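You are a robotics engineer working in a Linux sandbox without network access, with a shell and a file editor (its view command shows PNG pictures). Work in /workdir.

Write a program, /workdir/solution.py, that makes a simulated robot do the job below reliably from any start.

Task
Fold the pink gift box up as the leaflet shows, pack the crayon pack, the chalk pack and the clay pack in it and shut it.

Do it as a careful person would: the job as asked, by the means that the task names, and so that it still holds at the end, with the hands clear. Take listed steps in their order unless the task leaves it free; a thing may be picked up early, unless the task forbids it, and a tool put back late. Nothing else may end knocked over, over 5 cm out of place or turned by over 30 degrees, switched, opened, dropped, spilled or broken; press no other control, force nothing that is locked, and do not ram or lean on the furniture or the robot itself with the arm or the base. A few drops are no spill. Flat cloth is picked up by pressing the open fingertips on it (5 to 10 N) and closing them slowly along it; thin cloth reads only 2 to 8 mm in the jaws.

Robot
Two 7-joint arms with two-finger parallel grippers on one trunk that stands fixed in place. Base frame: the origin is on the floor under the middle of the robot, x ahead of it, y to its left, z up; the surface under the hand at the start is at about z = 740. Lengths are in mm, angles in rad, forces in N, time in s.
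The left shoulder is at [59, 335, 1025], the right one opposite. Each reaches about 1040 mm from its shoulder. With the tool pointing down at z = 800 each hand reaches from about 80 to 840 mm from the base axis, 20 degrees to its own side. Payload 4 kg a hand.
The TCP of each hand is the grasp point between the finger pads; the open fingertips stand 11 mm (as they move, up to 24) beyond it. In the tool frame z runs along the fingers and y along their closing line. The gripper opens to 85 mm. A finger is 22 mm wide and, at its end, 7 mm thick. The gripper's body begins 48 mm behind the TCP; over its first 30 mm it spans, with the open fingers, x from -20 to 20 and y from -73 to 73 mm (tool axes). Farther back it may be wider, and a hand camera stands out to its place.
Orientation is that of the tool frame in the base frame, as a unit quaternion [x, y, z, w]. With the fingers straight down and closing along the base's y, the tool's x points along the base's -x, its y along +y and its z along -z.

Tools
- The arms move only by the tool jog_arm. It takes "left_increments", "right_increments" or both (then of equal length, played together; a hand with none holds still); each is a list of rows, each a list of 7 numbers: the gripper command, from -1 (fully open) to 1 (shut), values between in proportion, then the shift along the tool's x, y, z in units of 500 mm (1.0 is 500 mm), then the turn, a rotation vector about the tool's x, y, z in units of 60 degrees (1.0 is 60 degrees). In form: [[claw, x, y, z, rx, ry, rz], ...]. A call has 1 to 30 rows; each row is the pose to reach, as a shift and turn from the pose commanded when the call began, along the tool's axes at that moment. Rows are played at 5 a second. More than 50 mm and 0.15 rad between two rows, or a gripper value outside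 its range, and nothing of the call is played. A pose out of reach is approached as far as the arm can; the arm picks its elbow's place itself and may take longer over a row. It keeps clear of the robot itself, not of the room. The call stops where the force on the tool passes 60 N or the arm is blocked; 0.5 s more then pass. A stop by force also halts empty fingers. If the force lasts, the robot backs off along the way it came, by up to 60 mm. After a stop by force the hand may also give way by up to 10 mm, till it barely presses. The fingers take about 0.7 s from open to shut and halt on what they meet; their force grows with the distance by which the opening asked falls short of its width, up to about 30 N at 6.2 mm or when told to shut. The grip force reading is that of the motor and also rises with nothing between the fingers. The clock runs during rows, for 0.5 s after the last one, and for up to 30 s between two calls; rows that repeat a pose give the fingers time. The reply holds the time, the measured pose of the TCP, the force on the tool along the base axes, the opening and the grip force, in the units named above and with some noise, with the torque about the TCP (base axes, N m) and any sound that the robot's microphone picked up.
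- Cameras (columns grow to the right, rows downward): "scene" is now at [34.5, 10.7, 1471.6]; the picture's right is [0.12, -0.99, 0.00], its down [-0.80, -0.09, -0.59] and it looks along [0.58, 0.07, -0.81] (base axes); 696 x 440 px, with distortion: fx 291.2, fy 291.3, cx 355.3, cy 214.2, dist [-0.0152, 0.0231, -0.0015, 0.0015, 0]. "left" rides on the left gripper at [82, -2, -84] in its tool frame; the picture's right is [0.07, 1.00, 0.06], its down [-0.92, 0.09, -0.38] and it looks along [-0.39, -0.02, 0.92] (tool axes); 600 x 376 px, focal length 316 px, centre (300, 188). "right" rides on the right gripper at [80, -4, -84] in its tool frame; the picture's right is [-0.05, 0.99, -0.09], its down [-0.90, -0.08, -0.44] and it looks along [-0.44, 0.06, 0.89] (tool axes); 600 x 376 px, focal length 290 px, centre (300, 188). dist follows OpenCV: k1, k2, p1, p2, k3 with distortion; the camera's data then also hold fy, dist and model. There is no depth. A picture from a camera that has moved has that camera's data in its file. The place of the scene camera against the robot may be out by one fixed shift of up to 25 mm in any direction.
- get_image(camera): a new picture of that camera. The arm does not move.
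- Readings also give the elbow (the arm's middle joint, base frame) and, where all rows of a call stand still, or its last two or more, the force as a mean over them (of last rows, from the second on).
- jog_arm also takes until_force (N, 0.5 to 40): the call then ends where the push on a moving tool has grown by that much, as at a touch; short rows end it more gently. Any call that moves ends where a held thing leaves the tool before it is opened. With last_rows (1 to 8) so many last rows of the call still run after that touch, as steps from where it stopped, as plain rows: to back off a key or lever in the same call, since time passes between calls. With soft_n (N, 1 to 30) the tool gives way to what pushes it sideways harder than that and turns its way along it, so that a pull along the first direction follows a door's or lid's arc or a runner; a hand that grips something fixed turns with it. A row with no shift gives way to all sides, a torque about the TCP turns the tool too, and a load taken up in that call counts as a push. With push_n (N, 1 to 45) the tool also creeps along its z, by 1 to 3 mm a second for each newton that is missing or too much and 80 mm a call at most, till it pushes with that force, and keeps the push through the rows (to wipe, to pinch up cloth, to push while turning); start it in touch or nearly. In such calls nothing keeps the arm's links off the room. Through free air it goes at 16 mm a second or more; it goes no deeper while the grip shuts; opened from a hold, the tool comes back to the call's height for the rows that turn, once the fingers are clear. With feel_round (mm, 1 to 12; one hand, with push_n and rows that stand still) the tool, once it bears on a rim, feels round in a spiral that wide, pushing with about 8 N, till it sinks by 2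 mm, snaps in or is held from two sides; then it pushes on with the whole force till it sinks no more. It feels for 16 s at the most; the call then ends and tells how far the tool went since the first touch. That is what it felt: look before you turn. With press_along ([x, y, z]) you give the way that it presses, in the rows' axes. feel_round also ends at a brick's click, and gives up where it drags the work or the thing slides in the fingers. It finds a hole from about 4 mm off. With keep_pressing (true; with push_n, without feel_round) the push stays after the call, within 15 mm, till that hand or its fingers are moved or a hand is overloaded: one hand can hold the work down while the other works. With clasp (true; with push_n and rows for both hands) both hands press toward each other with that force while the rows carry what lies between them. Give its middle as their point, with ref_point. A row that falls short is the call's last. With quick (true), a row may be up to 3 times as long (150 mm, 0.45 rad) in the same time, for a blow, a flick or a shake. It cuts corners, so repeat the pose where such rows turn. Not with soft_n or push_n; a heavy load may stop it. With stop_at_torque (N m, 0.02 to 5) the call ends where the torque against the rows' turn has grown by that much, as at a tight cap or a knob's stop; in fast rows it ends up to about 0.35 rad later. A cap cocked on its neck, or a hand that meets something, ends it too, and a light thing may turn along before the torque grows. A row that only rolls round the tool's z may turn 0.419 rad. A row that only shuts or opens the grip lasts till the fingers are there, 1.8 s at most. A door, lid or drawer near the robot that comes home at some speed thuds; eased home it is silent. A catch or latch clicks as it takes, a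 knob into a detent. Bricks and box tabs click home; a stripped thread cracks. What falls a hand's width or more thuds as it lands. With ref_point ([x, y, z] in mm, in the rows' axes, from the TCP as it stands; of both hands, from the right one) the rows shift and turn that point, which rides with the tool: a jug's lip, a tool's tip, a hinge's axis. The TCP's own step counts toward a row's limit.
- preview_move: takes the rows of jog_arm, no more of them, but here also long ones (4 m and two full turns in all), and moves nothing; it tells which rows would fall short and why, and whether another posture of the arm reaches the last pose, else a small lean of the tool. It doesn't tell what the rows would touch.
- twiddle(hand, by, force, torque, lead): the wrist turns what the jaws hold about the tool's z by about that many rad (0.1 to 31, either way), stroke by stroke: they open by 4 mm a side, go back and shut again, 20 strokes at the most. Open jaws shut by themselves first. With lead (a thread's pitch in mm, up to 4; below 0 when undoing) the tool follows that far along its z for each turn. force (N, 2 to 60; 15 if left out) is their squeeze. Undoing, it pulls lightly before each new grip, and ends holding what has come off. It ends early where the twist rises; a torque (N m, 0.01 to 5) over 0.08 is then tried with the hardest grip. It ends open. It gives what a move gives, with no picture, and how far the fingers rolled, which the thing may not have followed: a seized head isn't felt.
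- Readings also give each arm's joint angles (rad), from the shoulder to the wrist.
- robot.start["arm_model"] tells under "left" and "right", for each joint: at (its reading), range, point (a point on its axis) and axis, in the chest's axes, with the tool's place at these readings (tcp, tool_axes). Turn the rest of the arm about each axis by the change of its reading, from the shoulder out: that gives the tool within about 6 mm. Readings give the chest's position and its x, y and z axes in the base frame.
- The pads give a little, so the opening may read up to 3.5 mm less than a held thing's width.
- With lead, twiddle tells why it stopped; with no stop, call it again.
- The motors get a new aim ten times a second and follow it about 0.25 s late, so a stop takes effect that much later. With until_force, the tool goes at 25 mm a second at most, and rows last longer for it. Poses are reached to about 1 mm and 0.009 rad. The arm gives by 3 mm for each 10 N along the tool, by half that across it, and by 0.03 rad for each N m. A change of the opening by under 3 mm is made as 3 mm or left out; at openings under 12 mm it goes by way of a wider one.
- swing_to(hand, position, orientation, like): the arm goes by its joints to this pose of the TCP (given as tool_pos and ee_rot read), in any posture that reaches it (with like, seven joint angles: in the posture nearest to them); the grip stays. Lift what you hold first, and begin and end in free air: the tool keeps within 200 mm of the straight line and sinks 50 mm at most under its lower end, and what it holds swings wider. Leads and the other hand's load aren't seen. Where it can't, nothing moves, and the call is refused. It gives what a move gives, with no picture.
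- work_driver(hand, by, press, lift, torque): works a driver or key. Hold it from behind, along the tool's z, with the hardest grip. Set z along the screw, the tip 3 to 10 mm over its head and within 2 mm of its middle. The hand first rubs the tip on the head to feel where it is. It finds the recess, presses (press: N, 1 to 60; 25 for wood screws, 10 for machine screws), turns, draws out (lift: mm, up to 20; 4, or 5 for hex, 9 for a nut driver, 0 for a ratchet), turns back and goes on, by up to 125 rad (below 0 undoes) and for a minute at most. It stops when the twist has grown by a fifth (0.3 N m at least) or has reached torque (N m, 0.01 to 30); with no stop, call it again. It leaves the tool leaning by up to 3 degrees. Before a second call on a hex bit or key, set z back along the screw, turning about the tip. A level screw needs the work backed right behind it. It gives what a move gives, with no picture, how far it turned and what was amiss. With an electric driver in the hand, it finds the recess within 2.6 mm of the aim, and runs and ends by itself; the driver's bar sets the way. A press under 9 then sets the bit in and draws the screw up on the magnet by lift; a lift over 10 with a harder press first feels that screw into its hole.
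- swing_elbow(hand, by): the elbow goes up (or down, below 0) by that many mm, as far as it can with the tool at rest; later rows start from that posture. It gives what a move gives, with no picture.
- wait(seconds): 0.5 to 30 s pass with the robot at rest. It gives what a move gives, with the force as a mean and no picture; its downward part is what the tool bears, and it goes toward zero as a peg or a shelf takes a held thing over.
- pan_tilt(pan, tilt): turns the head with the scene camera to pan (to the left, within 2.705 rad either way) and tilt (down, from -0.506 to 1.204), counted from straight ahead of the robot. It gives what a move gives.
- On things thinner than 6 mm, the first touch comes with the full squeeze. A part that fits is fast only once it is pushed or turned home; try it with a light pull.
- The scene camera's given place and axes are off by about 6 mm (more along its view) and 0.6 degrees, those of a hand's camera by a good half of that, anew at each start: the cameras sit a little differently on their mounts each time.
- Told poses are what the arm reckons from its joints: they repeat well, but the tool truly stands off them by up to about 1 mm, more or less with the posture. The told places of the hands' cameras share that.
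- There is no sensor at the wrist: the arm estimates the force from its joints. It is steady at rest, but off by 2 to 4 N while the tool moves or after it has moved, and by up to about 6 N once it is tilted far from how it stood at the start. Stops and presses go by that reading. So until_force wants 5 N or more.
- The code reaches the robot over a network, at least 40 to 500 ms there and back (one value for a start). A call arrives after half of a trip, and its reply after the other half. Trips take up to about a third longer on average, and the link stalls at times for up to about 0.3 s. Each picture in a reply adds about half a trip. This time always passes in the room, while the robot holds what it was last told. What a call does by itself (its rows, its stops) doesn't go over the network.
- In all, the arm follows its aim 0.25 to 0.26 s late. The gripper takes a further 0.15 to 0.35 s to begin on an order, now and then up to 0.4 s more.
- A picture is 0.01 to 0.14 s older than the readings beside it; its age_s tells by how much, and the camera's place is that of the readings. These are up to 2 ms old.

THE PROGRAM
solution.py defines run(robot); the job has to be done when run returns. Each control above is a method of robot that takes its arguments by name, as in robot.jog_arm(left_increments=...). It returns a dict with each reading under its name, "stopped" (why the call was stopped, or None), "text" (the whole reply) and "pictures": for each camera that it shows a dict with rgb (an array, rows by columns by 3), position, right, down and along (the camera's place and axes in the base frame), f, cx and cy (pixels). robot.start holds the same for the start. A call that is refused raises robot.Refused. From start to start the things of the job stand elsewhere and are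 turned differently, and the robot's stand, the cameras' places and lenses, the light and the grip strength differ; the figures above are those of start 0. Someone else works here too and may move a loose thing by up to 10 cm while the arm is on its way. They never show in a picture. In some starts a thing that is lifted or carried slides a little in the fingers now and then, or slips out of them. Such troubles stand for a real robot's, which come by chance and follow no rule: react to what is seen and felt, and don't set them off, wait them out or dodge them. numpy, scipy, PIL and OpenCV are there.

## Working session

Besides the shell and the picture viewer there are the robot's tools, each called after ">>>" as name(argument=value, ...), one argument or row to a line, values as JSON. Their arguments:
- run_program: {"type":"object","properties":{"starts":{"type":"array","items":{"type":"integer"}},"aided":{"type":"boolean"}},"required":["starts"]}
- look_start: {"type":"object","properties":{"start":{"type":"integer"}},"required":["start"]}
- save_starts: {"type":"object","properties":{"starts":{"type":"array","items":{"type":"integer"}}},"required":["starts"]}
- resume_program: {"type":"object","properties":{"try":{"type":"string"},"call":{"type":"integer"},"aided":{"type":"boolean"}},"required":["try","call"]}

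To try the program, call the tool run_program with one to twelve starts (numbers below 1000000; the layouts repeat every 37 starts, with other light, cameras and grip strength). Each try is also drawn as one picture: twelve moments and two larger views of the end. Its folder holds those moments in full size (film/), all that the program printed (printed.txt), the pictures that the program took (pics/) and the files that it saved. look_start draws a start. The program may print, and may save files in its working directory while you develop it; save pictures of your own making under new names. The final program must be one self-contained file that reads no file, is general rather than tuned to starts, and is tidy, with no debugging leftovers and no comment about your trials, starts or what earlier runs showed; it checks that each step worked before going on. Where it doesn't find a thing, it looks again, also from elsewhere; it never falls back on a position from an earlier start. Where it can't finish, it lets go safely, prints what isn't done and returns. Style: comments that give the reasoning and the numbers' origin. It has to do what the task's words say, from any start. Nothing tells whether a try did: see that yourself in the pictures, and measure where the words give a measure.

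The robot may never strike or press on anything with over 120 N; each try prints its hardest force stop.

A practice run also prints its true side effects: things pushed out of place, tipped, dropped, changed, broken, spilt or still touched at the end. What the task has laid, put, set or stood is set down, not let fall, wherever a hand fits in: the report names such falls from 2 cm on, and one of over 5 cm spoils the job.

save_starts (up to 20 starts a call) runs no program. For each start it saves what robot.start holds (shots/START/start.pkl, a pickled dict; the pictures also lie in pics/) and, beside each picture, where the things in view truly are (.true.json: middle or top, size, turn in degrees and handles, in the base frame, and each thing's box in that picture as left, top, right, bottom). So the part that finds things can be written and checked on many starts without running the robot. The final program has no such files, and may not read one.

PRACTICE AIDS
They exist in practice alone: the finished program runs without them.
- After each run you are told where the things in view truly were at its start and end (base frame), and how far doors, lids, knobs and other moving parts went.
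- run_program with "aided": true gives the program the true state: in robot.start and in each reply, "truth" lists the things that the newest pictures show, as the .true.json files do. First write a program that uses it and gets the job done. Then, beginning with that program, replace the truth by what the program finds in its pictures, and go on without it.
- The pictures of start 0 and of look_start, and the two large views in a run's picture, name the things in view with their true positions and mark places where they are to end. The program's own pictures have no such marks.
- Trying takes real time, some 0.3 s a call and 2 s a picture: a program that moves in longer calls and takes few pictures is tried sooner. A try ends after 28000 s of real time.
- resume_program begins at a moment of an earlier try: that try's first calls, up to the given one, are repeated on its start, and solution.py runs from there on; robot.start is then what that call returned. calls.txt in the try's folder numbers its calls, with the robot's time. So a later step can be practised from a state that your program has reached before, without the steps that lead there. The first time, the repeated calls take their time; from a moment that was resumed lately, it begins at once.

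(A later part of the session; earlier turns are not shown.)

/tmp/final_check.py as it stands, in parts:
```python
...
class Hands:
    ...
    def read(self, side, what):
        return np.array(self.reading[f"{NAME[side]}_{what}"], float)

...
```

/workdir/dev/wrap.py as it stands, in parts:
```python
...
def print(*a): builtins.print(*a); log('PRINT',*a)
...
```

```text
truly, parts that move: pink gift box right front ear turns from 90 (shut) to 0 (open) degrees: -0 at the start, -6.6 to 157.9 on the way, 89.5 at the end; pink gift box front wall turns from 90 (shut) to 0 (open) degrees: 0 at the start, 0 to 139.3 on the way, 89.4 at the end; pink gift box right outer wall turns from 90 (shut) to 0 (open) degrees: -0 at the start, -0 to 90.5 on the way, 89.5 at the end; pink gift box right wall top turns from 90 (shut) to 0 (open) degrees: 0 at the start, 0 to 98.6 on the way, 92.7 at the end; pink gift box right inner wall turns from 90 (shut) to 0 (open) degrees: 0 at the start, 0 to 109.2 on the way, 86.6 at the end; pink gift box left front ear turns from 90 (shut) to 0 (open) degrees: -0 at the start, -6.6 to 160.7 on the way, 89.5 at the end; pink gift box right back ear turns from 90 (shut) to 0 (open) degrees: 0 at the start, -28.1 to 158.2 on the way, 89.5 at the end; pink gift box back wall turns from 90 (shut) to 0 (open) degrees: -0 at the start, -0 to 148.2 on the way, 90.9 at the end
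The box is folded, packed and shut.

start 1003: the program ran to its end; ended at 753 s after 269 calls; force stops 0; side effects: none; picture: runs/068_start1003/film.png
truly, at the start (base frame, mm): pink gift box middle [389.0, 217.0, 750.0], turned -85.0 degrees; crayon pack middle [521.0, -229.0, 764.0], turned 174.0 degrees; pink gift box inside top [393.0, 217.0, 751.0], turned -85.0 degrees; chalk pack middle [532.0, -127.0, 765.0], turned 179.0 degrees; clay pack middle [467.0, -57.0, 765.0], turned -106.0 degrees; pink gift box left back ear middle [464.0, 338.0, 750.0], turned to 0.0 degrees (shut 90.0, open 0.0); pink gift box left lid wing middle [551.0, 334.0, 750.0], turned to 0.0 degrees (shut 90.0, open 0.0); pink gift box back wall middle [475.0, 224.0, 750.0], turned to -0.0 degrees (shut 90.0, open 0.0); pink gift box lid middle [558.0, 231.0, 750.0], turned to -0.0 degrees (shut 90.0, open 0.0); pink gift box left outer wall middle [379.0, 339.0, 750.0], turned to -0.0 degrees (shut 90.0, open 0.0); pink gift box left wall top middle [377.0, 371.0, 750.0], turned to 0.0 degrees (shut 90.0, open 0.0); pink gift box tuck flap middle [638.0, 237.0, 750.0], turned to -0.0 degrees (shut 90.0, open 0.0); pink gift box left inner wall middle [374.0, 403.0, 750.0], turned to 0.0 degrees (shut 90.0, open 0.0); pink gift box right lid wing middle [568.0, 128.0, 750.0], turned to 0.0 degrees (shut 90.0, open 0.0); pink gift box right back ear middle [483.0, 109.0, 750.0], turned to 0.0 degrees (shut 90.0, open 0.0); gift board middle [518.0, -146.0, 752.0], turned 17.0 degrees
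truly, at the end (base frame, mm): pink gift box middle [437.0, 221.0, 750.0], turned -94.0 degrees; crayon pack middle [435.0, 181.0, 761.0], turned 175.0 degrees; pink gift box inside top [441.0, 220.0, 751.0], turned -94.0 degrees; chalk pack middle [439.0, 265.0, 762.0], turned 176.0 degrees; clay pack middle [439.0, 224.0, 762.0], turned 175.0 degrees; pink gift box left wall top middle [444.0, 311.0, 808.0], turned to 92.8 degrees (shut 90.0, open 0.0); pink gift box left lid wing middle [444.0, 302.0, 784.0], turned to 91.7 degrees (shut 90.0, open 0.0); pink gift box left outer wall middle [444.0, 314.0, 779.0], turned to 89.5 degrees (shut 90.0, open 0.0); pink gift box left inner wall middle [444.0, 307.0, 779.0], turned to 86.5 degrees (shut 90.0, open 0.0); pink gift box lid middle [438.0, 221.0, 806.0], turned to 91.5 degrees (shut 90.0, open 0.0); pink gift box front wall middle [381.0, 225.0, 779.0], turned to 89.4 degrees (shut 90.0, open 0.0); pink gift box tuck flap middle [384.0, 225.0, 778.0], turned to 88.0 degrees (shut 90.0, open 0.0); pink gift box back wall middle [493.0, 217.0, 779.0], turned to 90.9 degrees (shut 90.0, open 0.0); pink gift box right wall top middle [431.0, 131.0, 808.0], turned to 91.1 degrees (shut 90.0, open 0.0); pink gift box right lid wing middle [432.0, 140.0, 784.0], turned to 94.1 degrees (shut 90.0, open 0.0); pink gift box right inner wall middle [431.0, 135.0, 779.0], turned to 88.2 degrees (shut 90.0, open 0.0)
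truly, parts that move: pink gift box left back ear turns from 90 (shut) to 0 (open) degrees: 0 at the start, -27.8 to 154.4 on the way, 89.5 at the end; pink gift box left lid wing turns from 90 (shut) to 0 (open) degrees: 0 at the start, 0 to 154.2 on the way, 91.7 at the end; pink gift box back wall turns from 90 (shut) to 0 (open) degrees: -0 at the start, -0 to 141 on the way, 90.9 at the end; pink gift box lid turns from 90 (shut) to 0 (open) degrees: -0 at the start, -6.2 to 91.5 on the way, 91.5 at the end; pink gift box left outer wall turns from 90 (shut) to 0 (open) degrees: -0 at the start, -0.1 to 90.5 on the way, 89.5 at the end; pink gift box left wall top turns from 90 (shut) to 0 (open) degrees: 0 at the start, -0.7 to 98.1 on the way, 92.8 at the end; pink gift box tuck flap turns from 90 (shut) to 0 (open) degrees: -0 at the start, -0 to 103.8 on the way, 88 at the end; pink gift box left inner wall turns from 90 (shut) to 0 (open) degrees: 0 at the start, 0 to 109.5 on the way, 86.5 at the end
The box is folded, packed and shut.

start 1004: the program ran to its end; ended at 725 s after 274 calls; force stops 0; side effects: none; picture: runs/068_start1004/film.png
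truly, at the start (base frame, mm): pink gift box middle [363.0, 75.0, 735.0], turned -82.0 degrees; crayon pack middle [437.0, -264.0, 749.0], turned -7.0 degrees; pink gift box inside top [367.0, 75.0, 737.0], turned -82.0 degrees; chalk pack middle [411.0, -187.0, 751.0], turned -154.0 degrees; clay pack middle [420.0, -357.0, 751.0], turned -138.0 degrees; pink gift box back wall middle [448.0, 87.0, 735.0], turned to -0.0 degrees (shut 90.0, open 0.0); pink gift box lid middle [531.0, 99.0, 735.0], turned to -0.0 degrees (shut 90.0, open 0.0); pink gift box left back ear middle [430.0, 200.0, 735.0], turned to 0.0 degrees (shut 90.0, open 0.0); pink gift box left lid wing middle [517.0, 202.0, 735.0], turned to 0.0 degrees (shut 90.0, open 0.0); pink gift box right back ear middle [463.0, -27.0, 735.0], turned to 0.0 degrees (shut 90.0, open 0.0); pink gift box left outer wall middle [345.0, 196.0, 735.0], turned to -0.0 degrees (shut 90.0, open 0.0); pink gift box right lid wing middle [547.0, -3.0, 735.0], turned to 0.0 degrees (shut 90.0, open 0.0); pink gift box tuck flap middle [610.0, 111.0, 735.0], turned to -0.0 degrees (shut 90.0, open 0.0); pink gift box right outer wall middle [381.0, -47.0, 735.0], turned to -0.0 degrees (shut 90.0, open 0.0); pink gift box left wall top middle [341.0, 228.0, 735.0], turned to 0.0 degrees (shut 90.0, open 0.0); pink gift box front wall middle [279.0, 62.0, 735.0], turned to 0.0 degrees (shut 90.0, open 0.0)
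truly, at the end (base frame, mm): pink gift box middle [459.0, 153.0, 735.0], turned -92.0 degrees; crayon pack middle [458.0, 112.0, 745.0], turned -3.0 degrees; pink gift box inside top [463.0, 153.0, 737.0], turned -92.0 degrees; chalk pack middle [459.0, 200.0, 748.0], turned 178.0 degrees; clay pack middle [458.0, 156.0, 747.0], turned -2.0 degrees; pink gift box left wall top middle [462.0, 243.0, 793.0], turned to 89.2 degrees (shut 90.0, open 0.0); pink gift box left lid wing middle [462.0, 233.0, 770.0], turned to 94.3 degrees (shut 90.0, open 0.0); pink gift box left outer wall middle [462.0, 246.0, 765.0], turned to 89.5 degrees (shut 90.0, open 0.0); pink gift box left inner wall middle [462.0, 239.0, 765.0], turned to 90.1 degrees (shut 90.0, open 0.0); pink gift box lid middle [459.0, 153.0, 791.0], turned to 91.2 degrees (shut 90.0, open 0.0); pink gift box tuck flap middle [405.0, 155.0, 763.0], turned to 88.3 degrees (shut 90.0, open 0.0); pink gift box front wall middle [402.0, 155.0, 764.0], turned to 89.3 degrees (shut 90.0, open 0.0); pink gift box back wall middle [515.0, 151.0, 764.0], turned to 91.1 degrees (shut 90.0, open 0.0); pink gift box right wall top middle [455.0, 63.0, 793.0], turned to 92.8 degrees (shut 90.0, open 0.0); pink gift box right lid wing middle [456.0, 72.0, 770.0], turned to 92.6 degrees (shut 90.0, open 0.0); pink gift box right inner wall middle [455.0, 66.0, 764.0], turned to 86.5 degrees (shut 90.0, open 0.0)
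truly, parts that move: pink gift box back wall turns from 90 (shut) to 0 (open) degrees: -0 at the start, -0 to 141.3 on the way, 91.1 at the end; pink gift box lid turns from 90 (shut) to 0 (open) degrees: -0 at the start, -6.5 to 91.2 on the way, 91.2 at the end; pink gift box left back ear turns from 90 (shut) to 0 (open) degrees: 0 at the start, -28.9 to 159.5 on the way, 89.5 at the end; pink gift box left lid wing turns from 90 (shut) to 0 (open) degrees: 0 at the start, 0 to 158.6 on the way, 94.3 at the end; pink gift box right back ear turns from 90 (shut) to 0 (open) degrees: 0 at the start, -28.8 to 156.1 on the way, 89.5 at the end; pink gift box left outer wall turns from 90 (shut) to 0 (open) degrees: -0 at the start, -0 to 90.6 on the way, 89.5 at the end; pink gift box right lid wing turns from 90 (shut) to 0 (open) degrees: 0 at the start, 0 to 155.6 on the way, 92.6 at the end; pink gift box tuck flap turns from 90 (shut) to 0 (open) degrees: -0 at the start, -1 to 105.1 on the way, 88.3 at the end
The box is folded, packed and shut.

start 1005: the program ran to its end; ended at 681 s after 266 calls; force stops 0; side effects: none; picture: runs/068_start1005/film.png
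truly, at the start (base frame, mm): pink gift box middle [356.0, 196.0, 742.0], turned -66.0 degrees; crayon pack middle [456.0, -51.0, 756.0], turned 14.0 degrees; pink gift box inside top [359.0, 198.0, 743.0], turned -66.0 degrees; chalk pack middle [480.0, -161.0, 757.0], turned -146.0 degrees; clay pack middle [548.0, -199.0, 756.0], turned -121.0 degrees; pink gift box lid middle [510.0, 266.0, 742.0], turned to -0.0 degrees (shut 90.0, open 0.0); pink gift box back wall middle [434.0, 232.0, 742.0], turned to -0.0 degrees (shut 90.0, open 0.0); pink gift box right lid wing middle [553.0, 172.0, 742.0], turned to 0.0 degrees (shut 90.0, open 0.0); pink gift box tuck flap middle [583.0, 299.0, 742.0], turned to -0.0 degrees (shut 90.0, open 0.0); pink gift box right back ear middle [480.0, 126.0, 742.0], turned to 0.0 degrees (shut 90.0, open 0.0); pink gift box left lid wing middle [468.0, 361.0, 742.0], turned to 0.0 degrees (shut 90.0, open 0.0); pink gift box left back ear middle [385.0, 336.0, 742.0], turned to 0.0 degrees (shut 90.0, open 0.0); pink gift box right outer wall middle [406.0, 85.0, 742.0], turned to -0.0 degrees (shut 90.0, open 0.0); pink gift box left outer wall middle [305.0, 308.0, 742.0], turned to -0.0 degrees (shut 90.0, open 0.0); pink gift box right wall top middle [419.0, 55.0, 742.0], turned to 0.0 degrees (shut 90.0, open 0.0); pink gift box left wall top middle [292.0, 337.0, 742.0], turned to 0.0 degrees (shut 90.0, open 0.0)
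truly, at the end (base frame, mm): pink gift box middle [457.0, 247.0, 742.0], turned -91.0 degrees; crayon pack middle [459.0, 206.0, 753.0], turned -1.0 degrees; pink gift box inside top [461.0, 247.0, 743.0], turned -91.0 degrees; chalk pack middle [458.0, 292.0, 755.0], turned -180.0 degrees; clay pack middle [460.0, 251.0, 753.0], turned 180.0 degrees; pink gift box left wall top middle [459.0, 337.0, 800.0], turned to 85.6 degrees (shut 90.0, open 0.0); pink gift box left lid wing middle [459.0, 328.0, 777.0], turned to 93.0 degrees (shut 90.0, open 0.0); pink gift box left outer wall middle [459.0, 340.0, 771.0], turned to 89.5 degrees (shut 90.0, open 0.0); pink gift box left inner wall middle [459.0, 333.0, 772.0], turned to 93.7 degrees (shut 90.0, open 0.0); pink gift box lid middle [458.0, 247.0, 798.0], turned to 91.3 degrees (shut 90.0, open 0.0); pink gift box front wall middle [401.0, 248.0, 771.0], turned to 89.3 degrees (shut 90.0, open 0.0); pink gift box tuck flap middle [404.0, 248.0, 770.0], turned to 88.3 degrees (shut 90.0, open 0.0); pink gift box back wall middle [513.0, 246.0, 771.0], turned to 91.0 degrees (shut 90.0, open 0.0); pink gift box right wall top middle [456.0, 157.0, 800.0], turned to 91.1 degrees (shut 90.0, open 0.0); pink gift box right lid wing middle [457.0, 166.0, 777.0], turned to 93.8 degrees (shut 90.0, open 0.0); pink gift box right inner wall middle [456.0, 161.0, 771.0], turned to 88.2 degrees (shut 90.0, open 0.0)
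truly, parts that move: pink gift box lid turns from 90 (shut) to 0 (open) degrees: -0 at the start, -7 to 91.3 on the way, 91.3 at the end; pink gift box back wall turns from 90 (shut) to 0 (open) degrees: -0 at the start, -0 to 147.6 on the way, 91 at the end; pink gift box right lid wing turns from 90 (shut) to 0 (open) degrees: 0 at the start, 0 to 157.2 on the way, 93.8 at the end; pink gift box tuck flap turns from 90 (shut) to 0 (open) degrees: -0 at the start, -0.3 to 107.8 on the way, 88.3 at the end; pink gift box right back ear turns from 90 (shut) to 0 (open) degrees: 0 at the start, -27.4 to 159.3 on the way, 89.5 at the end; pink gift box left lid wing turns from 90 (shut) to 0 (open) degrees: 0 at the start, 0 to 156.6 on the way, 93 at the end; pink gift box left back ear turns from 90 (shut) to 0 (open) degrees: 0 at the start, -27.8 to 153.7 on the way, 89.5 at the end; pink gift box right outer wall turns from 90 (shut) to 0 (open) degrees: -0 at the start, -0 to 90.5 on the way, 89.5 at the end
The box is folded, packed and shut.

start 1006: the program ran to its end; ended at 684 s after 266 calls; force stops 0; side effects: none; picture: runs/068_start1006/film.png
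truly, at the start (base frame, mm): pink gift box middle [411.0, 125.0, 746.0], turned -61.0 degrees; crayon pack middle [591.0, -141.0, 759.0], turned -156.0 degrees; pink gift box inside top [414.0, 127.0, 748.0], turned -61.0 degrees; chalk pack middle [688.0, -128.0, 761.0], turned 107.0 degrees; clay pack middle [519.0, -173.0, 760.0], turned -56.0 degrees; red paint bottle middle [454.0, -398.0, 808.0], turned 141.0 degrees; pink gift box back wall middle [485.0, 168.0, 746.0], turned to -0.0 degrees (shut 90.0, open 0.0); pink gift box lid middle [558.0, 209.0, 746.0], turned to -0.0 degrees (shut 90.0, open 0.0); pink gift box left lid wing middle [508.0, 299.0, 746.0], turned to 0.0 degrees (shut 90.0, open 0.0); pink gift box left back ear middle [428.0, 267.0, 746.0], turned to 0.0 degrees (shut 90.0, open 0.0); pink gift box tuck flap middle [628.0, 248.0, 746.0], turned to -0.0 degrees (shut 90.0, open 0.0); gift board middle [604.0, -152.0, 747.0], turned 112.0 degrees; pink gift box left outer wall middle [351.0, 232.0, 746.0], turned to -0.0 degrees (shut 90.0, open 0.0); pink gift box right lid wing middle [610.0, 119.0, 746.0], turned to 0.0 degrees (shut 90.0, open 0.0); pink gift box right back ear middle [541.0, 67.0, 746.0], turned to 0.0 degrees (shut 90.0, open 0.0); pink gift box left wall top middle [335.0, 260.0, 746.0], turned to 0.0 degrees (shut 90.0, open 0.0)
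truly, at the end (base frame, mm): pink gift box middle [477.0, 161.0, 746.0], turned -94.0 degrees; crayon pack middle [475.0, 119.0, 756.0], turned 174.0 degrees; pink gift box inside top [481.0, 160.0, 748.0], turned -94.0 degrees; chalk pack middle [482.0, 206.0, 758.0], turned 176.0 degrees; clay pack middle [478.0, 163.0, 758.0], turned -6.0 degrees; pink gift box left wall top middle [483.0, 251.0, 804.0], turned to 88.6 degrees (shut 90.0, open 0.0); pink gift box left lid wing middle [483.0, 241.0, 781.0], turned to 93.5 degrees (shut 90.0, open 0.0); pink gift box left outer wall middle [484.0, 254.0, 775.0], turned to 89.5 degrees (shut 90.0, open 0.0); pink gift box left inner wall middle [483.0, 247.0, 776.0], turned to 90.7 degrees (shut 90.0, open 0.0); pink gift box lid middle [477.0, 161.0, 802.0], turned to 91.5 degrees (shut 90.0, open 0.0); pink gift box front wall middle [420.0, 165.0, 775.0], turned to 89.4 degrees (shut 90.0, open 0.0); pink gift box tuck flap middle [423.0, 165.0, 774.0], turned to 88.0 degrees (shut 90.0, open 0.0); pink gift box back wall middle [532.0, 156.0, 775.0], turned to 90.9 degrees (shut 90.0, open 0.0); pink gift box right wall top middle [470.0, 71.0, 804.0], turned to 93.3 degrees (shut 90.0, open 0.0); pink gift box right lid wing middle [471.0, 81.0, 781.0], turned to 95.0 degrees (shut 90.0, open 0.0); pink gift box right inner wall middle [470.0, 74.0, 775.0], turned to 85.9 degrees (shut 90.0, open 0.0)
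truly, parts that move: pink gift box back wall turns from 90 (shut) to 0 (open) degrees: -0 at the start, -0 to 142.7 on the way, 90.9 at the end; pink gift box lid turns from 90 (shut) to 0 (open) degrees: -0 at the start, -7.2 to 91.5 on the way, 91.5 at the end; pink gift box left lid wing turns from 90 (shut) to 0 (open) degrees: 0 at the start, 0 to 156.8 on the way, 93.5 at the end; pink gift box left back ear turns from 90 (shut) to 0 (open) degrees: 0 at the start, -27.8 to 154.4 on the way, 89.5 at the end; pink gift box tuck flap turns from 90 (shut) to 0 (open) degrees: -0 at the start, -0 to 107 on the way, 88 at the end; pink gift box left outer wall turns from 90 (shut) to 0 (open) degrees: -0 at the start, -0 to 90.6 on the way, 89.5 at the end; pink gift box right lid wing turns from 90 (shut) to 0 (open) degrees: 0 at the start, 0 to 159.1 on the way, 95 at the end; pink gift box right back ear turns from 90 (shut) to 0 (open) degrees: 0 at the start, -27.8 to 160 on the way, 89.5 at the end
The box is folded, packed and shut.

start 1008: the program ran to its end; ended at 740 s after 279 calls; force stops 0; side effects: none; picture: runs/068_start1008/film.png
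truly, at the start (base frame, mm): pink gift box middle [441.0, 50.0, 731.0], turned -53.0 degrees; crayon pack middle [416.0, -256.0, 745.0], turned 14.0 degrees; pink gift box inside top [444.0, 53.0, 733.0], turned -53.0 degrees; chalk pack middle [477.0, -313.0, 746.0], turned -168.0 degrees; clay pack middle [554.0, -356.0, 745.0], turned 67.0 degrees; pink gift box back wall middle [509.0, 103.0, 731.0], turned to -0.0 degrees (shut 90.0, open 0.0); pink gift box left outer wall middle [367.0, 148.0, 731.0], turned to -0.0 degrees (shut 90.0, open 0.0); pink gift box left back ear middle [438.0, 193.0, 731.0], turned to 0.0 degrees (shut 90.0, open 0.0); pink gift box front wall middle [374.0, -1.0, 731.0], turned to 0.0 degrees (shut 90.0, open 0.0); pink gift box left wall top middle [347.0, 173.0, 731.0], turned to 0.0 degrees (shut 90.0, open 0.0); pink gift box lid middle [576.0, 153.0, 731.0], turned to -0.0 degrees (shut 90.0, open 0.0); pink gift box left front ear middle [305.0, 91.0, 731.0], turned to -0.0 degrees (shut 90.0, open 0.0); pink gift box right back ear middle [578.0, 10.0, 731.0], turned to 0.0 degrees (shut 90.0, open 0.0); pink gift box right outer wall middle [516.0, -47.0, 731.0], turned to -0.0 degrees (shut 90.0, open 0.0); gift board middle [489.0, -308.0, 733.0], turned -126.0 degrees; pink gift box left lid wing middle [514.0, 236.0, 731.0], turned to 0.0 degrees (shut 90.0, open 0.0)
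truly, at the end (base frame, mm): pink gift box middle [471.0, 158.0, 731.0], turned -90.0 degrees; crayon pack middle [472.0, 119.0, 742.0], turned 1.0 degrees; pink gift box inside top [475.0, 158.0, 733.0], turned -90.0 degrees; chalk pack middle [469.0, 205.0, 743.0], turned -179.0 degrees; clay pack middle [468.0, 164.0, 742.0], turned -179.0 degrees; pink gift box left wall top middle [471.0, 248.0, 789.0], turned to 91.6 degrees (shut 90.0, open 0.0); pink gift box left lid wing middle [472.0, 238.0, 766.0], turned to 95.1 degrees (shut 90.0, open 0.0); pink gift box left outer wall middle [471.0, 251.0, 761.0], turned to 89.5 degrees (shut 90.0, open 0.0); pink gift box left inner wall middle [471.0, 244.0, 761.0], turned to 87.7 degrees (shut 90.0, open 0.0); pink gift box lid middle [472.0, 158.0, 787.0], turned to 91.5 degrees (shut 90.0, open 0.0); pink gift box front wall middle [414.0, 158.0, 760.0], turned to 89.4 degrees (shut 90.0, open 0.0); pink gift box tuck flap middle [417.0, 158.0, 759.0], turned to 88.1 degrees (shut 90.0, open 0.0); pink gift box back wall middle [527.0, 158.0, 761.0], turned to 90.9 degrees (shut 90.0, open 0.0); pink gift box right wall top middle [471.0, 67.0, 789.0], turned to 92.7 degrees (shut 90.0, open 0.0); pink gift box right lid wing middle [471.0, 77.0, 766.0], turned to 92.9 degrees (shut 90.0, open 0.0); pink gift box right inner wall middle [471.0, 71.0, 761.0], turned to 86.5 degrees (shut 90.0, open 0.0)
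truly, parts that move: pink gift box back wall turns from 90 (shut) to 0 (open) degrees: -0 at the start, -0 to 147.6 on the way, 90.9 at the end; pink gift box left outer wall turns from 90 (shut) to 0 (open) degrees: -0 at the start, -0 to 90.6 on the way, 89.5 at the end; pink gift box left back ear turns from 90 (shut) to 0 (open) degrees: 0 at the start, -27.8 to 159.8 on the way, 89.5 at the end; pink gift box front wall turns from 90 (shut) to 0 (open) degrees: 0 at the start, -9.8 to 139.3 on the way, 89.4 at the end; pink gift box left wall top turns from 90 (shut) to 0 (open) degrees: 0 at the start, -0.6 to 97.8 on the way, 91.6 at the end; pink gift box lid turns from 90 (shut) to 0 (open) degrees: -0 at the start, -6.9 to 91.5 on the way, 91.5 at the end; pink gift box left front ear turns from 90 (shut) to 0 (open) degrees: -0 at the start, -6.7 to 162.2 on the way, 89.5 at the end; pink gift box right back ear turns from 90 (shut) to 0 (open) degrees: 0 at the start, -27.7 to 159.4 on the way, 89.5 at the end
The box is folded, packed and shut.

start 1009: the program ran to its end; ended at 684 s after 279 calls; force stops 0; side effects: none; picture: runs/068_start1009/film.png
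truly, at the start (base frame, mm): pink gift box middle [445.0, 259.0, 745.0], turned -104.0 degrees; crayon pack middle [555.0, -167.0, 759.0], turned 65.0 degrees; pink gift box inside top [449.0, 258.0, 747.0], turned -104.0 degrees; chalk pack middle [605.0, -82.0, 761.0], turned 157.0 degrees; clay pack middle [651.0, 0.0, 760.0], turned 5.0 degrees; pink gift box back wall middle [528.0, 239.0, 745.0], turned to -0.0 degrees (shut 90.0, open 0.0); pink gift box right back ear middle [500.0, 127.0, 745.0], turned to 0.0 degrees (shut 90.0, open 0.0); pink gift box left back ear middle [554.0, 350.0, 745.0], turned to 0.0 degrees (shut 90.0, open 0.0); pink gift box front wall middle [362.0, 279.0, 745.0], turned to 0.0 degrees (shut 90.0, open 0.0); pink gift box right outer wall middle [416.0, 140.0, 745.0], turned to -0.0 degrees (shut 90.0, open 0.0); pink gift box lid middle [610.0, 219.0, 745.0], turned to -0.0 degrees (shut 90.0, open 0.0); pink gift box left outer wall middle [474.0, 378.0, 745.0], turned to -0.0 degrees (shut 90.0, open 0.0); pink gift box right wall top middle [409.0, 108.0, 745.0], turned to 0.0 degrees (shut 90.0, open 0.0); pink gift box left wall top middle [481.0, 409.0, 745.0], turned to 0.0 degrees (shut 90.0, open 0.0); pink gift box right lid wing middle [586.0, 118.0, 745.0], turned to 0.0 degrees (shut 90.0, open 0.0); pink gift box left lid wing middle [635.0, 319.0, 745.0], turned to 0.0 degrees (shut 90.0, open 0.0)
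truly, at the end (base frame, mm): pink gift box middle [449.0, 196.0, 745.0], turned -82.0 degrees; crayon pack middle [453.0, 156.0, 756.0], turned -173.0 degrees; pink gift box inside top [453.0, 197.0, 747.0], turned -82.0 degrees; chalk pack middle [440.0, 241.0, 757.0], turned -171.0 degrees; clay pack middle [448.0, 201.0, 757.0], turned 9.0 degrees; pink gift box left wall top middle [436.0, 286.0, 803.0], turned to 91.9 degrees (shut 90.0, open 0.0); pink gift box left lid wing middle [438.0, 276.0, 780.0], turned to 94.3 degrees (shut 90.0, open 0.0); pink gift box left outer wall middle [436.0, 289.0, 774.0], turned to 89.5 degrees (shut 90.0, open 0.0); pink gift box left inner wall middle [437.0, 282.0, 774.0], turned to 87.4 degrees (shut 90.0, open 0.0); pink gift box lid middle [449.0, 196.0, 801.0], turned to 91.2 degrees (shut 90.0, open 0.0); pink gift box front wall middle [392.0, 188.0, 774.0], turned to 89.3 degrees (shut 90.0, open 0.0); pink gift box tuck flap middle [395.0, 189.0, 773.0], turned to 88.4 degrees (shut 90.0, open 0.0); pink gift box back wall middle [504.0, 204.0, 774.0], turned to 91.1 degrees (shut 90.0, open 0.0); pink gift box right wall top middle [461.0, 107.0, 803.0], turned to 91.0 degrees (shut 90.0, open 0.0); pink gift box right lid wing middle [460.0, 116.0, 780.0], turned to 91.5 degrees (shut 90.0, open 0.0); pink gift box right inner wall middle [460.0, 111.0, 774.0], turned to 88.3 degrees (shut 90.0, open 0.0)
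truly, parts that move: pink gift box back wall turns from 90 (shut) to 0 (open) degrees: -0 at the start, -0 to 148 on the way, 91.1 at the end; pink gift box right back ear turns from 90 (shut) to 0 (open) degrees: 0 at the start, -27.9 to 159 on the way, 89.5 at the end; pink gift box left back ear turns from 90 (shut) to 0 (open) degrees: 0 at the start, -27.9 to 157.9 on the way, 89.5 at the end; pink gift box front wall turns from 90 (shut) to 0 (open) degrees: 0 at the start, -15.1 to 139.8 on the way, 89.3 at the end; pink gift box right outer wall turns from 90 (shut) to 0 (open) degrees: -0 at the start, -0 to 90.5 on the way, 89.5 at the end; pink gift box lid turns from 90 (shut) to 0 (open) degrees: -0 at the start, -6.5 to 91.2 on the way, 91.2 at the end; pink gift box left outer wall turns from 90 (shut) to 0 (open) degrees: -0 at the start, -0 to 90.5 on the way, 89.5 at the end; pink gift box right wall top turns from 90 (shut) to 0 (open) degrees: 0 at the start, 0 to 98.4 on the way, 91 at the end
The box is folded, packed and shut.

start 1011: the program ran to its end; ended at 852 s after 310 calls; force stops 0; side effects: none; picture: runs/068_start1011/film.png
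truly, at the start (base frame, mm): pink gift box middle [420.0, 307.0, 748.0], turned -120.0 degrees; crayon pack middle [598.0, -177.0, 761.0], turned 119.0 degrees; pink gift box inside top [424.0, 305.0, 749.0], turned -120.0 degrees; chalk pack middle [580.0, -84.0, 763.0], turned 22.0 degrees; clay pack middle [532.0, 13.0, 763.0], turned 44.0 degrees; gift board middle [565.0, -92.0, 749.0], turned 29.0 degrees; pink gift box left outer wall middle [481.0, 414.0, 748.0], turned to -0.0 degrees (shut 90.0, open 0.0); pink gift box left wall top middle [497.0, 442.0, 748.0], turned to 0.0 degrees (shut 90.0, open 0.0); pink gift box left front ear middle [404.0, 448.0, 748.0], turned to -0.0 degrees (shut 90.0, open 0.0); pink gift box left back ear middle [550.0, 365.0, 748.0], turned to 0.0 degrees (shut 90.0, open 0.0); pink gift box left inner wall middle [512.0, 469.0, 748.0], turned to 0.0 degrees (shut 90.0, open 0.0); pink gift box front wall middle [346.0, 349.0, 748.0], turned to 0.0 degrees (shut 90.0, open 0.0); pink gift box back wall middle [495.0, 265.0, 748.0], turned to -0.0 degrees (shut 90.0, open 0.0); pink gift box right lid wing middle [517.0, 133.0, 748.0], turned to 0.0 degrees (shut 90.0, open 0.0); pink gift box left lid wing middle [619.0, 312.0, 748.0], turned to 0.0 degrees (shut 90.0, open 0.0); pink gift box lid middle [567.0, 223.0, 748.0], turned to -0.0 degrees (shut 90.0, open 0.0)
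truly, at the end (base frame, mm): pink gift box middle [444.0, 248.0, 748.0], turned -93.0 degrees; crayon pack middle [444.0, 207.0, 758.0], turned 176.0 degrees; pink gift box inside top [448.0, 248.0, 749.0], turned -93.0 degrees; chalk pack middle [448.0, 296.0, 760.0], turned -4.0 degrees; clay pack middle [447.0, 252.0, 760.0], turned -4.0 degrees; pink gift box left wall top middle [449.0, 338.0, 806.0], turned to 88.9 degrees (shut 90.0, open 0.0); pink gift box left lid wing middle [449.0, 329.0, 782.0], turned to 91.8 degrees (shut 90.0, open 0.0); pink gift box left outer wall middle [449.0, 341.0, 777.0], turned to 89.5 degrees (shut 90.0, open 0.0); pink gift box left inner wall middle [448.0, 334.0, 778.0], turned to 90.4 degrees (shut 90.0, open 0.0); pink gift box lid middle [444.0, 248.0, 804.0], turned to 91.1 degrees (shut 90.0, open 0.0); pink gift box tuck flap middle [390.0, 251.0, 776.0], turned to 88.4 degrees (shut 90.0, open 0.0); pink gift box front wall middle [387.0, 251.0, 777.0], turned to 89.3 degrees (shut 90.0, open 0.0); pink gift box back wall middle [500.0, 245.0, 777.0], turned to 91.1 degrees (shut 90.0, open 0.0); pink gift box right wall top middle [439.0, 158.0, 806.0], turned to 89.1 degrees (shut 90.0, open 0.0); pink gift box right lid wing middle [440.0, 168.0, 783.0], turned to 95.2 degrees (shut 90.0, open 0.0); pink gift box right inner wall middle [439.0, 162.0, 778.0], turned to 90.2 degrees (shut 90.0, open 0.0)
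truly, parts that move: pink gift box left outer wall turns from 90 (shut) to 0 (open) degrees: -0 at the start, -0 to 90.5 on the way, 89.5 at the end; pink gift box left wall top turns from 90 (shut) to 0 (open) degrees: 0 at the start, -0.6 to 98 on the way, 88.9 at the end; pink gift box left front ear turns from 90 (shut) to 0 (open) degrees: -0 at the start, -7.3 to 160.3 on the way, 89.5 at the end; pink gift box left back ear turns from 90 (shut) to 0 (open) degrees: 0 at the start, -27.3 to 156.2 on the way, 89.5 at the end; pink gift box left inner wall turns from 90 (shut) to 0 (open) degrees: 0 at the start, 0 to 108.1 on the way, 90.4 at the end; pink gift box front wall turns from 90 (shut) to 0 (open) degrees: 0 at the start, -7.8 to 139.9 on the way, 89.3 at the end; pink gift box back wall turns from 90 (shut) to 0 (open) degrees: -0 at the start, -0 to 147.4 on the way, 91.1 at the end; pink gift box right lid wing turns from 90 (shut) to 0 (open) degrees: 0 at the start, 0 to 159.4 on the way, 95.2 at the end
Trying again: the pictures of the flat box do not agree.
The box is folded, packed and shut.

start 1014: the program ran to its end; ended at 681 s after 275 calls; force stops 0; side effects: none; picture: runs/068_start1014/film.png
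truly, at the start (base frame, mm): pink gift box middle [636.0, 258.0, 732.0], turned -107.0 degrees; crayon pack middle [509.0, -162.0, 746.0], turned 106.0 degrees; pink gift box inside top [640.0, 257.0, 733.0], turned -107.0 degrees; chalk pack middle [593.0, -196.0, 747.0], turned 91.0 degrees; clay pack middle [679.0, -229.0, 747.0], turned -80.0 degrees; gift board middle [580.0, -208.0, 733.0], turned 65.0 degrees; pink gift box front wall middle [555.0, 283.0, 732.0], turned to 0.0 degrees (shut 90.0, open 0.0); pink gift box left front ear middle [589.0, 392.0, 732.0], turned to -0.0 degrees (shut 90.0, open 0.0); pink gift box right front ear middle [523.0, 173.0, 732.0], turned to -0.0 degrees (shut 90.0, open 0.0); pink gift box left outer wall middle [672.0, 375.0, 732.0], turned to -0.0 degrees (shut 90.0, open 0.0); pink gift box left wall top middle [681.0, 406.0, 732.0], turned to 0.0 degrees (shut 90.0, open 0.0); pink gift box right outer wall middle [601.0, 141.0, 732.0], turned to -0.0 degrees (shut 90.0, open 0.0); pink gift box left inner wall middle [691.0, 437.0, 732.0], turned to 0.0 degrees (shut 90.0, open 0.0); pink gift box back wall middle [718.0, 233.0, 732.0], turned to -0.0 degrees (shut 90.0, open 0.0); pink gift box left back ear middle [750.0, 343.0, 732.0], turned to 0.0 degrees (shut 90.0, open 0.0); pink gift box right wall top middle [591.0, 110.0, 732.0], turned to 0.0 degrees (shut 90.0, open 0.0)
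truly, at the end (base frame, mm): pink gift box middle [568.0, 152.0, 732.0], turned -94.0 degrees; crayon pack middle [567.0, 112.0, 742.0], turned 177.0 degrees; pink gift box inside top [572.0, 152.0, 733.0], turned -94.0 degrees; chalk pack middle [569.0, 197.0, 744.0], turned 177.0 degrees; clay pack middle [569.0, 154.0, 744.0], turned -3.0 degrees; pink gift box left wall top middle [575.0, 242.0, 790.0], turned to 89.5 degrees (shut 90.0, open 0.0); pink gift box left lid wing middle [575.0, 233.0, 766.0], turned to 93.8 degrees (shut 90.0, open 0.0); pink gift box left outer wall middle [575.0, 245.0, 761.0], turned to 89.5 degrees (shut 90.0, open 0.0); pink gift box left inner wall middle [575.0, 238.0, 761.0], turned to 89.8 degrees (shut 90.0, open 0.0); pink gift box lid middle [568.0, 152.0, 787.0], turned to 91.2 degrees (shut 90.0, open 0.0); pink gift box front wall middle [511.0, 157.0, 760.0], turned to 89.3 degrees (shut 90.0, open 0.0); pink gift box tuck flap middle [514.0, 156.0, 760.0], turned to 88.4 degrees (shut 90.0, open 0.0); pink gift box back wall middle [624.0, 148.0, 761.0], turned to 91.1 degrees (shut 90.0, open 0.0); pink gift box right wall top middle [561.0, 62.0, 789.0], turned to 92.6 degrees (shut 90.0, open 0.0); pink gift box right lid wing middle [562.0, 72.0, 766.0], turned to 93.0 degrees (shut 90.0, open 0.0); pink gift box right inner wall middle [561.0, 66.0, 761.0], turned to 86.7 degrees (shut 90.0, open 0.0)
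truly, parts that move: pink gift box front wall turns from 90 (shut) to 0 (open) degrees: 0 at the start, 0 to 139.4 on the way, 89.3 at the end; pink gift box left front ear turns from 90 (shut) to 0 (open) degrees: -0 at the start, -6.7 to 163.7 on the way, 89.6 at the end; pink gift box right front ear turns from 90 (shut) to 0 (open) degrees: -0 at the start, -6.7 to 157.4 on the way, 89.5 at the end; pink gift box left outer wall turns from 90 (shut) to 0 (open) degrees: -0 at the start, -0.2 to 90.6 on the way, 89.5 at the end; pink gift box left wall top turns from 90 (shut) to 0 (open) degrees: 0 at the start, -0.8 to 97.8 on the way, 89.5 at the end; pink gift box right outer wall turns from 90 (shut) to 0 (open) degrees: -0 at the start, -0 to 90.5 on the way, 89.5 at the end; pink gift box left inner wall turns from 90 (shut) to 0 (open) degrees: 0 at the start, 0 to 109.3 on the way, 89.8 at the end; pink gift box back wall turns from 90 (shut) to 0 (open) degrees: -0 at the start, -0 to 148.1 on the way, 91.1 at the end
The box is folded, packed and shut.

start 1018: the program ran to its end; ended at 719 s after 297 calls; force stops 0; side effects: none; picture: runs/068_start1018/film.png
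truly, at the start (base frame, mm): pink gift box middle [383.0, 425.0, 734.0], turned -1.0 degrees; crayon pack middle [547.0, -49.0, 748.0], turned -4.0 degrees; pink gift box inside top [383.0, 429.0, 736.0], turned -1.0 degrees; chalk pack middle [565.0, 94.0, 748.0], turned -85.0 degrees; clay pack middle [575.0, 8.0, 748.0], turned 176.0 degrees; pink gift box right lid wing middle [488.0, 595.0, 734.0], turned to 0.0 degrees (shut 90.0, open 0.0); pink gift box right back ear middle [499.0, 508.0, 734.0], turned to 0.0 degrees (shut 90.0, open 0.0); pink gift box lid middle [385.0, 595.0, 734.0], turned to -0.0 degrees (shut 90.0, open 0.0); pink gift box back wall middle [384.0, 511.0, 734.0], turned to -0.0 degrees (shut 90.0, open 0.0); pink gift box tuck flap middle [385.0, 675.0, 734.0], turned to -0.0 degrees (shut 90.0, open 0.0); pink gift box right outer wall middle [505.0, 424.0, 734.0], turned to -0.0 degrees (shut 90.0, open 0.0); pink gift box right wall top middle [538.0, 424.0, 734.0], turned to 0.0 degrees (shut 90.0, open 0.0); pink gift box right inner wall middle [569.0, 423.0, 734.0], turned to 0.0 degrees (shut 90.0, open 0.0); pink gift box left lid wing middle [281.0, 597.0, 734.0], turned to 0.0 degrees (shut 90.0, open 0.0); red paint bottle middle [753.0, -127.0, 796.0], turned 171.0 degrees; pink gift box left back ear middle [269.0, 511.0, 734.0], turned to 0.0 degrees (shut 90.0, open 0.0)
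truly, at the end (base frame, mm): pink gift box middle [402.0, 288.0, 734.0], turned -82.0 degrees; crayon pack middle [411.0, 248.0, 745.0], turned 9.0 degrees; pink gift box inside top [406.0, 289.0, 736.0], turned -82.0 degrees; chalk pack middle [396.0, 335.0, 746.0], turned 9.0 degrees; clay pack middle [401.0, 295.0, 746.0], turned -170.0 degrees; pink gift box left wall top middle [389.0, 378.0, 792.0], turned to 91.6 degrees (shut 90.0, open 0.0); pink gift box left lid wing middle [391.0, 368.0, 769.0], turned to 92.9 degrees (shut 90.0, open 0.0); pink gift box left outer wall middle [389.0, 381.0, 763.0], turned to 89.5 degrees (shut 90.0, open 0.0); pink gift box left inner wall middle [390.0, 374.0, 764.0], turned to 87.7 degrees (shut 90.0, open 0.0); pink gift box lid middle [402.0, 288.0, 790.0], turned to 91.2 degrees (shut 90.0, open 0.0); pink gift box front wall middle [345.0, 280.0, 763.0], turned to 89.3 degrees (shut 90.0, open 0.0); pink gift box tuck flap middle [348.0, 281.0, 762.0], turned to 88.4 degrees (shut 90.0, open 0.0); pink gift box back wall middle [457.0, 296.0, 763.0], turned to 91.1 degrees (shut 90.0, open 0.0); pink gift box right wall top middle [414.0, 199.0, 792.0], turned to 92.9 degrees (shut 90.0, open 0.0); pink gift box right lid wing middle [413.0, 209.0, 769.0], turned to 94.3 degrees (shut 90.0, open 0.0); pink gift box right inner wall middle [414.0, 203.0, 763.0], turned to 86.4 degrees (shut 90.0, open 0.0)
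truly, parts that move: pink gift box right lid wing turns from 90 (shut) to 0 (open) degrees: 0 at the start, 0 to 158.2 on the way, 94.3 at the end; pink gift box right back ear turns from 90 (shut) to 0 (open) degrees: 0 at the start, -28 to 159.9 on the way, 89.5 at the end; pink gift box lid turns from 90 (shut) to 0 (open) degrees: -0 at the start, -6.3 to 91.2 on the way, 91.2 at the end; pink gift box back wall turns from 90 (shut) to 0 (open) degrees: -0 at the start, -0 to 148 on the way, 91.1 at the end; pink gift box tuck flap turns from 90 (shut) to 0 (open) degrees: -0 at the start, -0 to 107.4 on the way, 88.4 at the end; pink gift box right outer wall turns from 90 (shut) to 0 (open) degrees: -0 at the start, -2.6 to 90.5 on the way, 89.5 at the end; pink gift box right wall top turns from 90 (shut) to 0 (open) degrees: 0 at the start, 0 to 98.8 on the way, 92.9 at the end; pink gift box right inner wall turns from 90 (shut) to 0 (open) degrees: 0 at the start, 0 to 109.5 on the way, 86.4 at the end
The box is folded, packed and shut.
```

```bash
cd /workdir && ls -d runs/068* && ls runs/068_start1011 && cat runs/068_start1011/printed.txt && wc -l solution.py && cp solution.py /tmp/final_check.py && python3 - <<'E'
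import hashlib;print(hashlib.md5(open('/workdir/solution.py','rb').read()).hexdigest())
E
for d in runs/068*; do echo $d; cat $d/printed.txt | head -5; done
```

```text
runs/068_start1001
runs/068_start1002
runs/068_start1003
runs/068_start1004
runs/068_start1005
runs/068_start1006
runs/068_start1008
runs/068_start1009
runs/068_start1011
runs/068_start1014
runs/068_start1018
runs/068_start999
calls.txt
film
film.png
pics
printed.txt
solution.py
Trying again: the pictures of the flat box do not agree.
The box is folded, packed and shut.
1639 solution.py
2b95eb43e7c046d5bcd0cd2076f47657
runs/068_start1001
The box is folded, packed and shut.
runs/068_start1002
The box is folded, packed and shut.
runs/068_start1003
The box is folded, packed and shut.
runs/068_start1004
The box is folded, packed and shut.
runs/068_start1005
The box is folded, packed and shut.
runs/068_start1006
The box is folded, packed and shut.
runs/068_start1008
The box is folded, packed and shut.
runs/068_start1009
The box is folded, packed and shut.
runs/068_start1011
Trying again: the pictures of the flat box do not agree.
The box is folded, packed and shut.
runs/068_start1014
The box is folded, packed and shut.
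runs/068_start1018
The box is folded, packed and shut.
runs/068_start999
The box is folded, packed and shut.
```

View /workdir/runs/068_start1011/film.png

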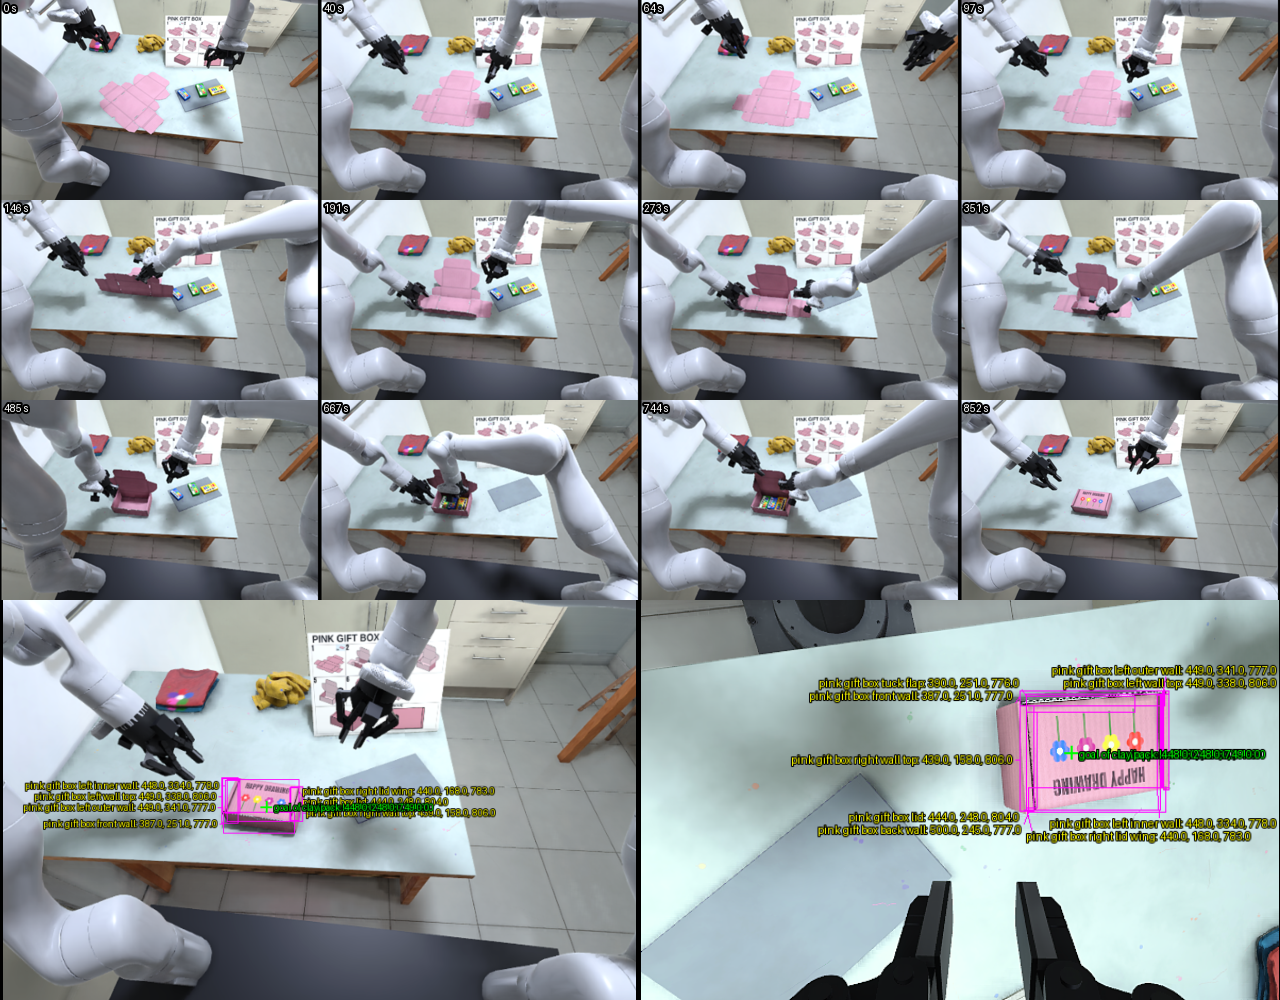

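```bash
cd /workdir && for d in runs/068*; do cmp -s $d/solution.py solution.py && echo -n "same " ; done; echo; head -5 runs/068_start1018/calls.txt; echo; for d in runs/068*; do echo $d $(grep -ciE "slip|left the|leaves|lost|thud|blocked" $d/calls.txt); done; cat runs/068*/calls.txt | sed -E 's/[0-9.-]+/N/g' | cut -c1-110 | sort | uniq -c | sort -rn | head -30; ls runs/068_start1018/film
python3 - <<'E'
from PIL import Image, ImageDraw
import glob
ds=sorted(glob.glob('/workdir/runs/068*'))
W,H=426,266
M=Image.new('RGB',(W*3,H*4))
for i,d in enumerate(ds):
    im=Image.open(d+'/film.png').crop((0,600,640,1000)).resize((W,H),Image.LANCZOS)
    fs=sorted(glob.glob(d+'/film/*.png'))
    ImageDraw.Draw(im).text((4,4),d.split('start')[-1],fill=(255,0,0))
    M.paste(im,((i%3)*W,(i//3)*H))
M.save('/tmp/ends068.png')
E
```

```text
same same same same same same same same same same same same 
1 3.4 s swing_to
2 7.4 s swing_to
3 8.8 s pan_tilt
4 9.9 s wait
5 10.0 s get_image

runs/068_start1001 0
runs/068_start1002 0
runs/068_start1003 0
runs/068_start1004 0
runs/068_start1005 0
runs/068_start1006 0
runs/068_start1008 0
runs/068_start1009 0
runs/068_start1011 0
runs/068_start1014 0
runs/068_start1018 0
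runs/068_start999 0
   2658 N N s jog_arm
    455 N N s get_image
    170 N N s wait
     26 N N s swing_to
     14 N N s pan_tilt
00_0s.png
01_24s.png
02_60s.png
03_88s.png
04_111s.png
05_151s.png
06_229s.png
07_292s.png
08_370s.png
09_461s.png
10_635s.png
11_719s.png
```

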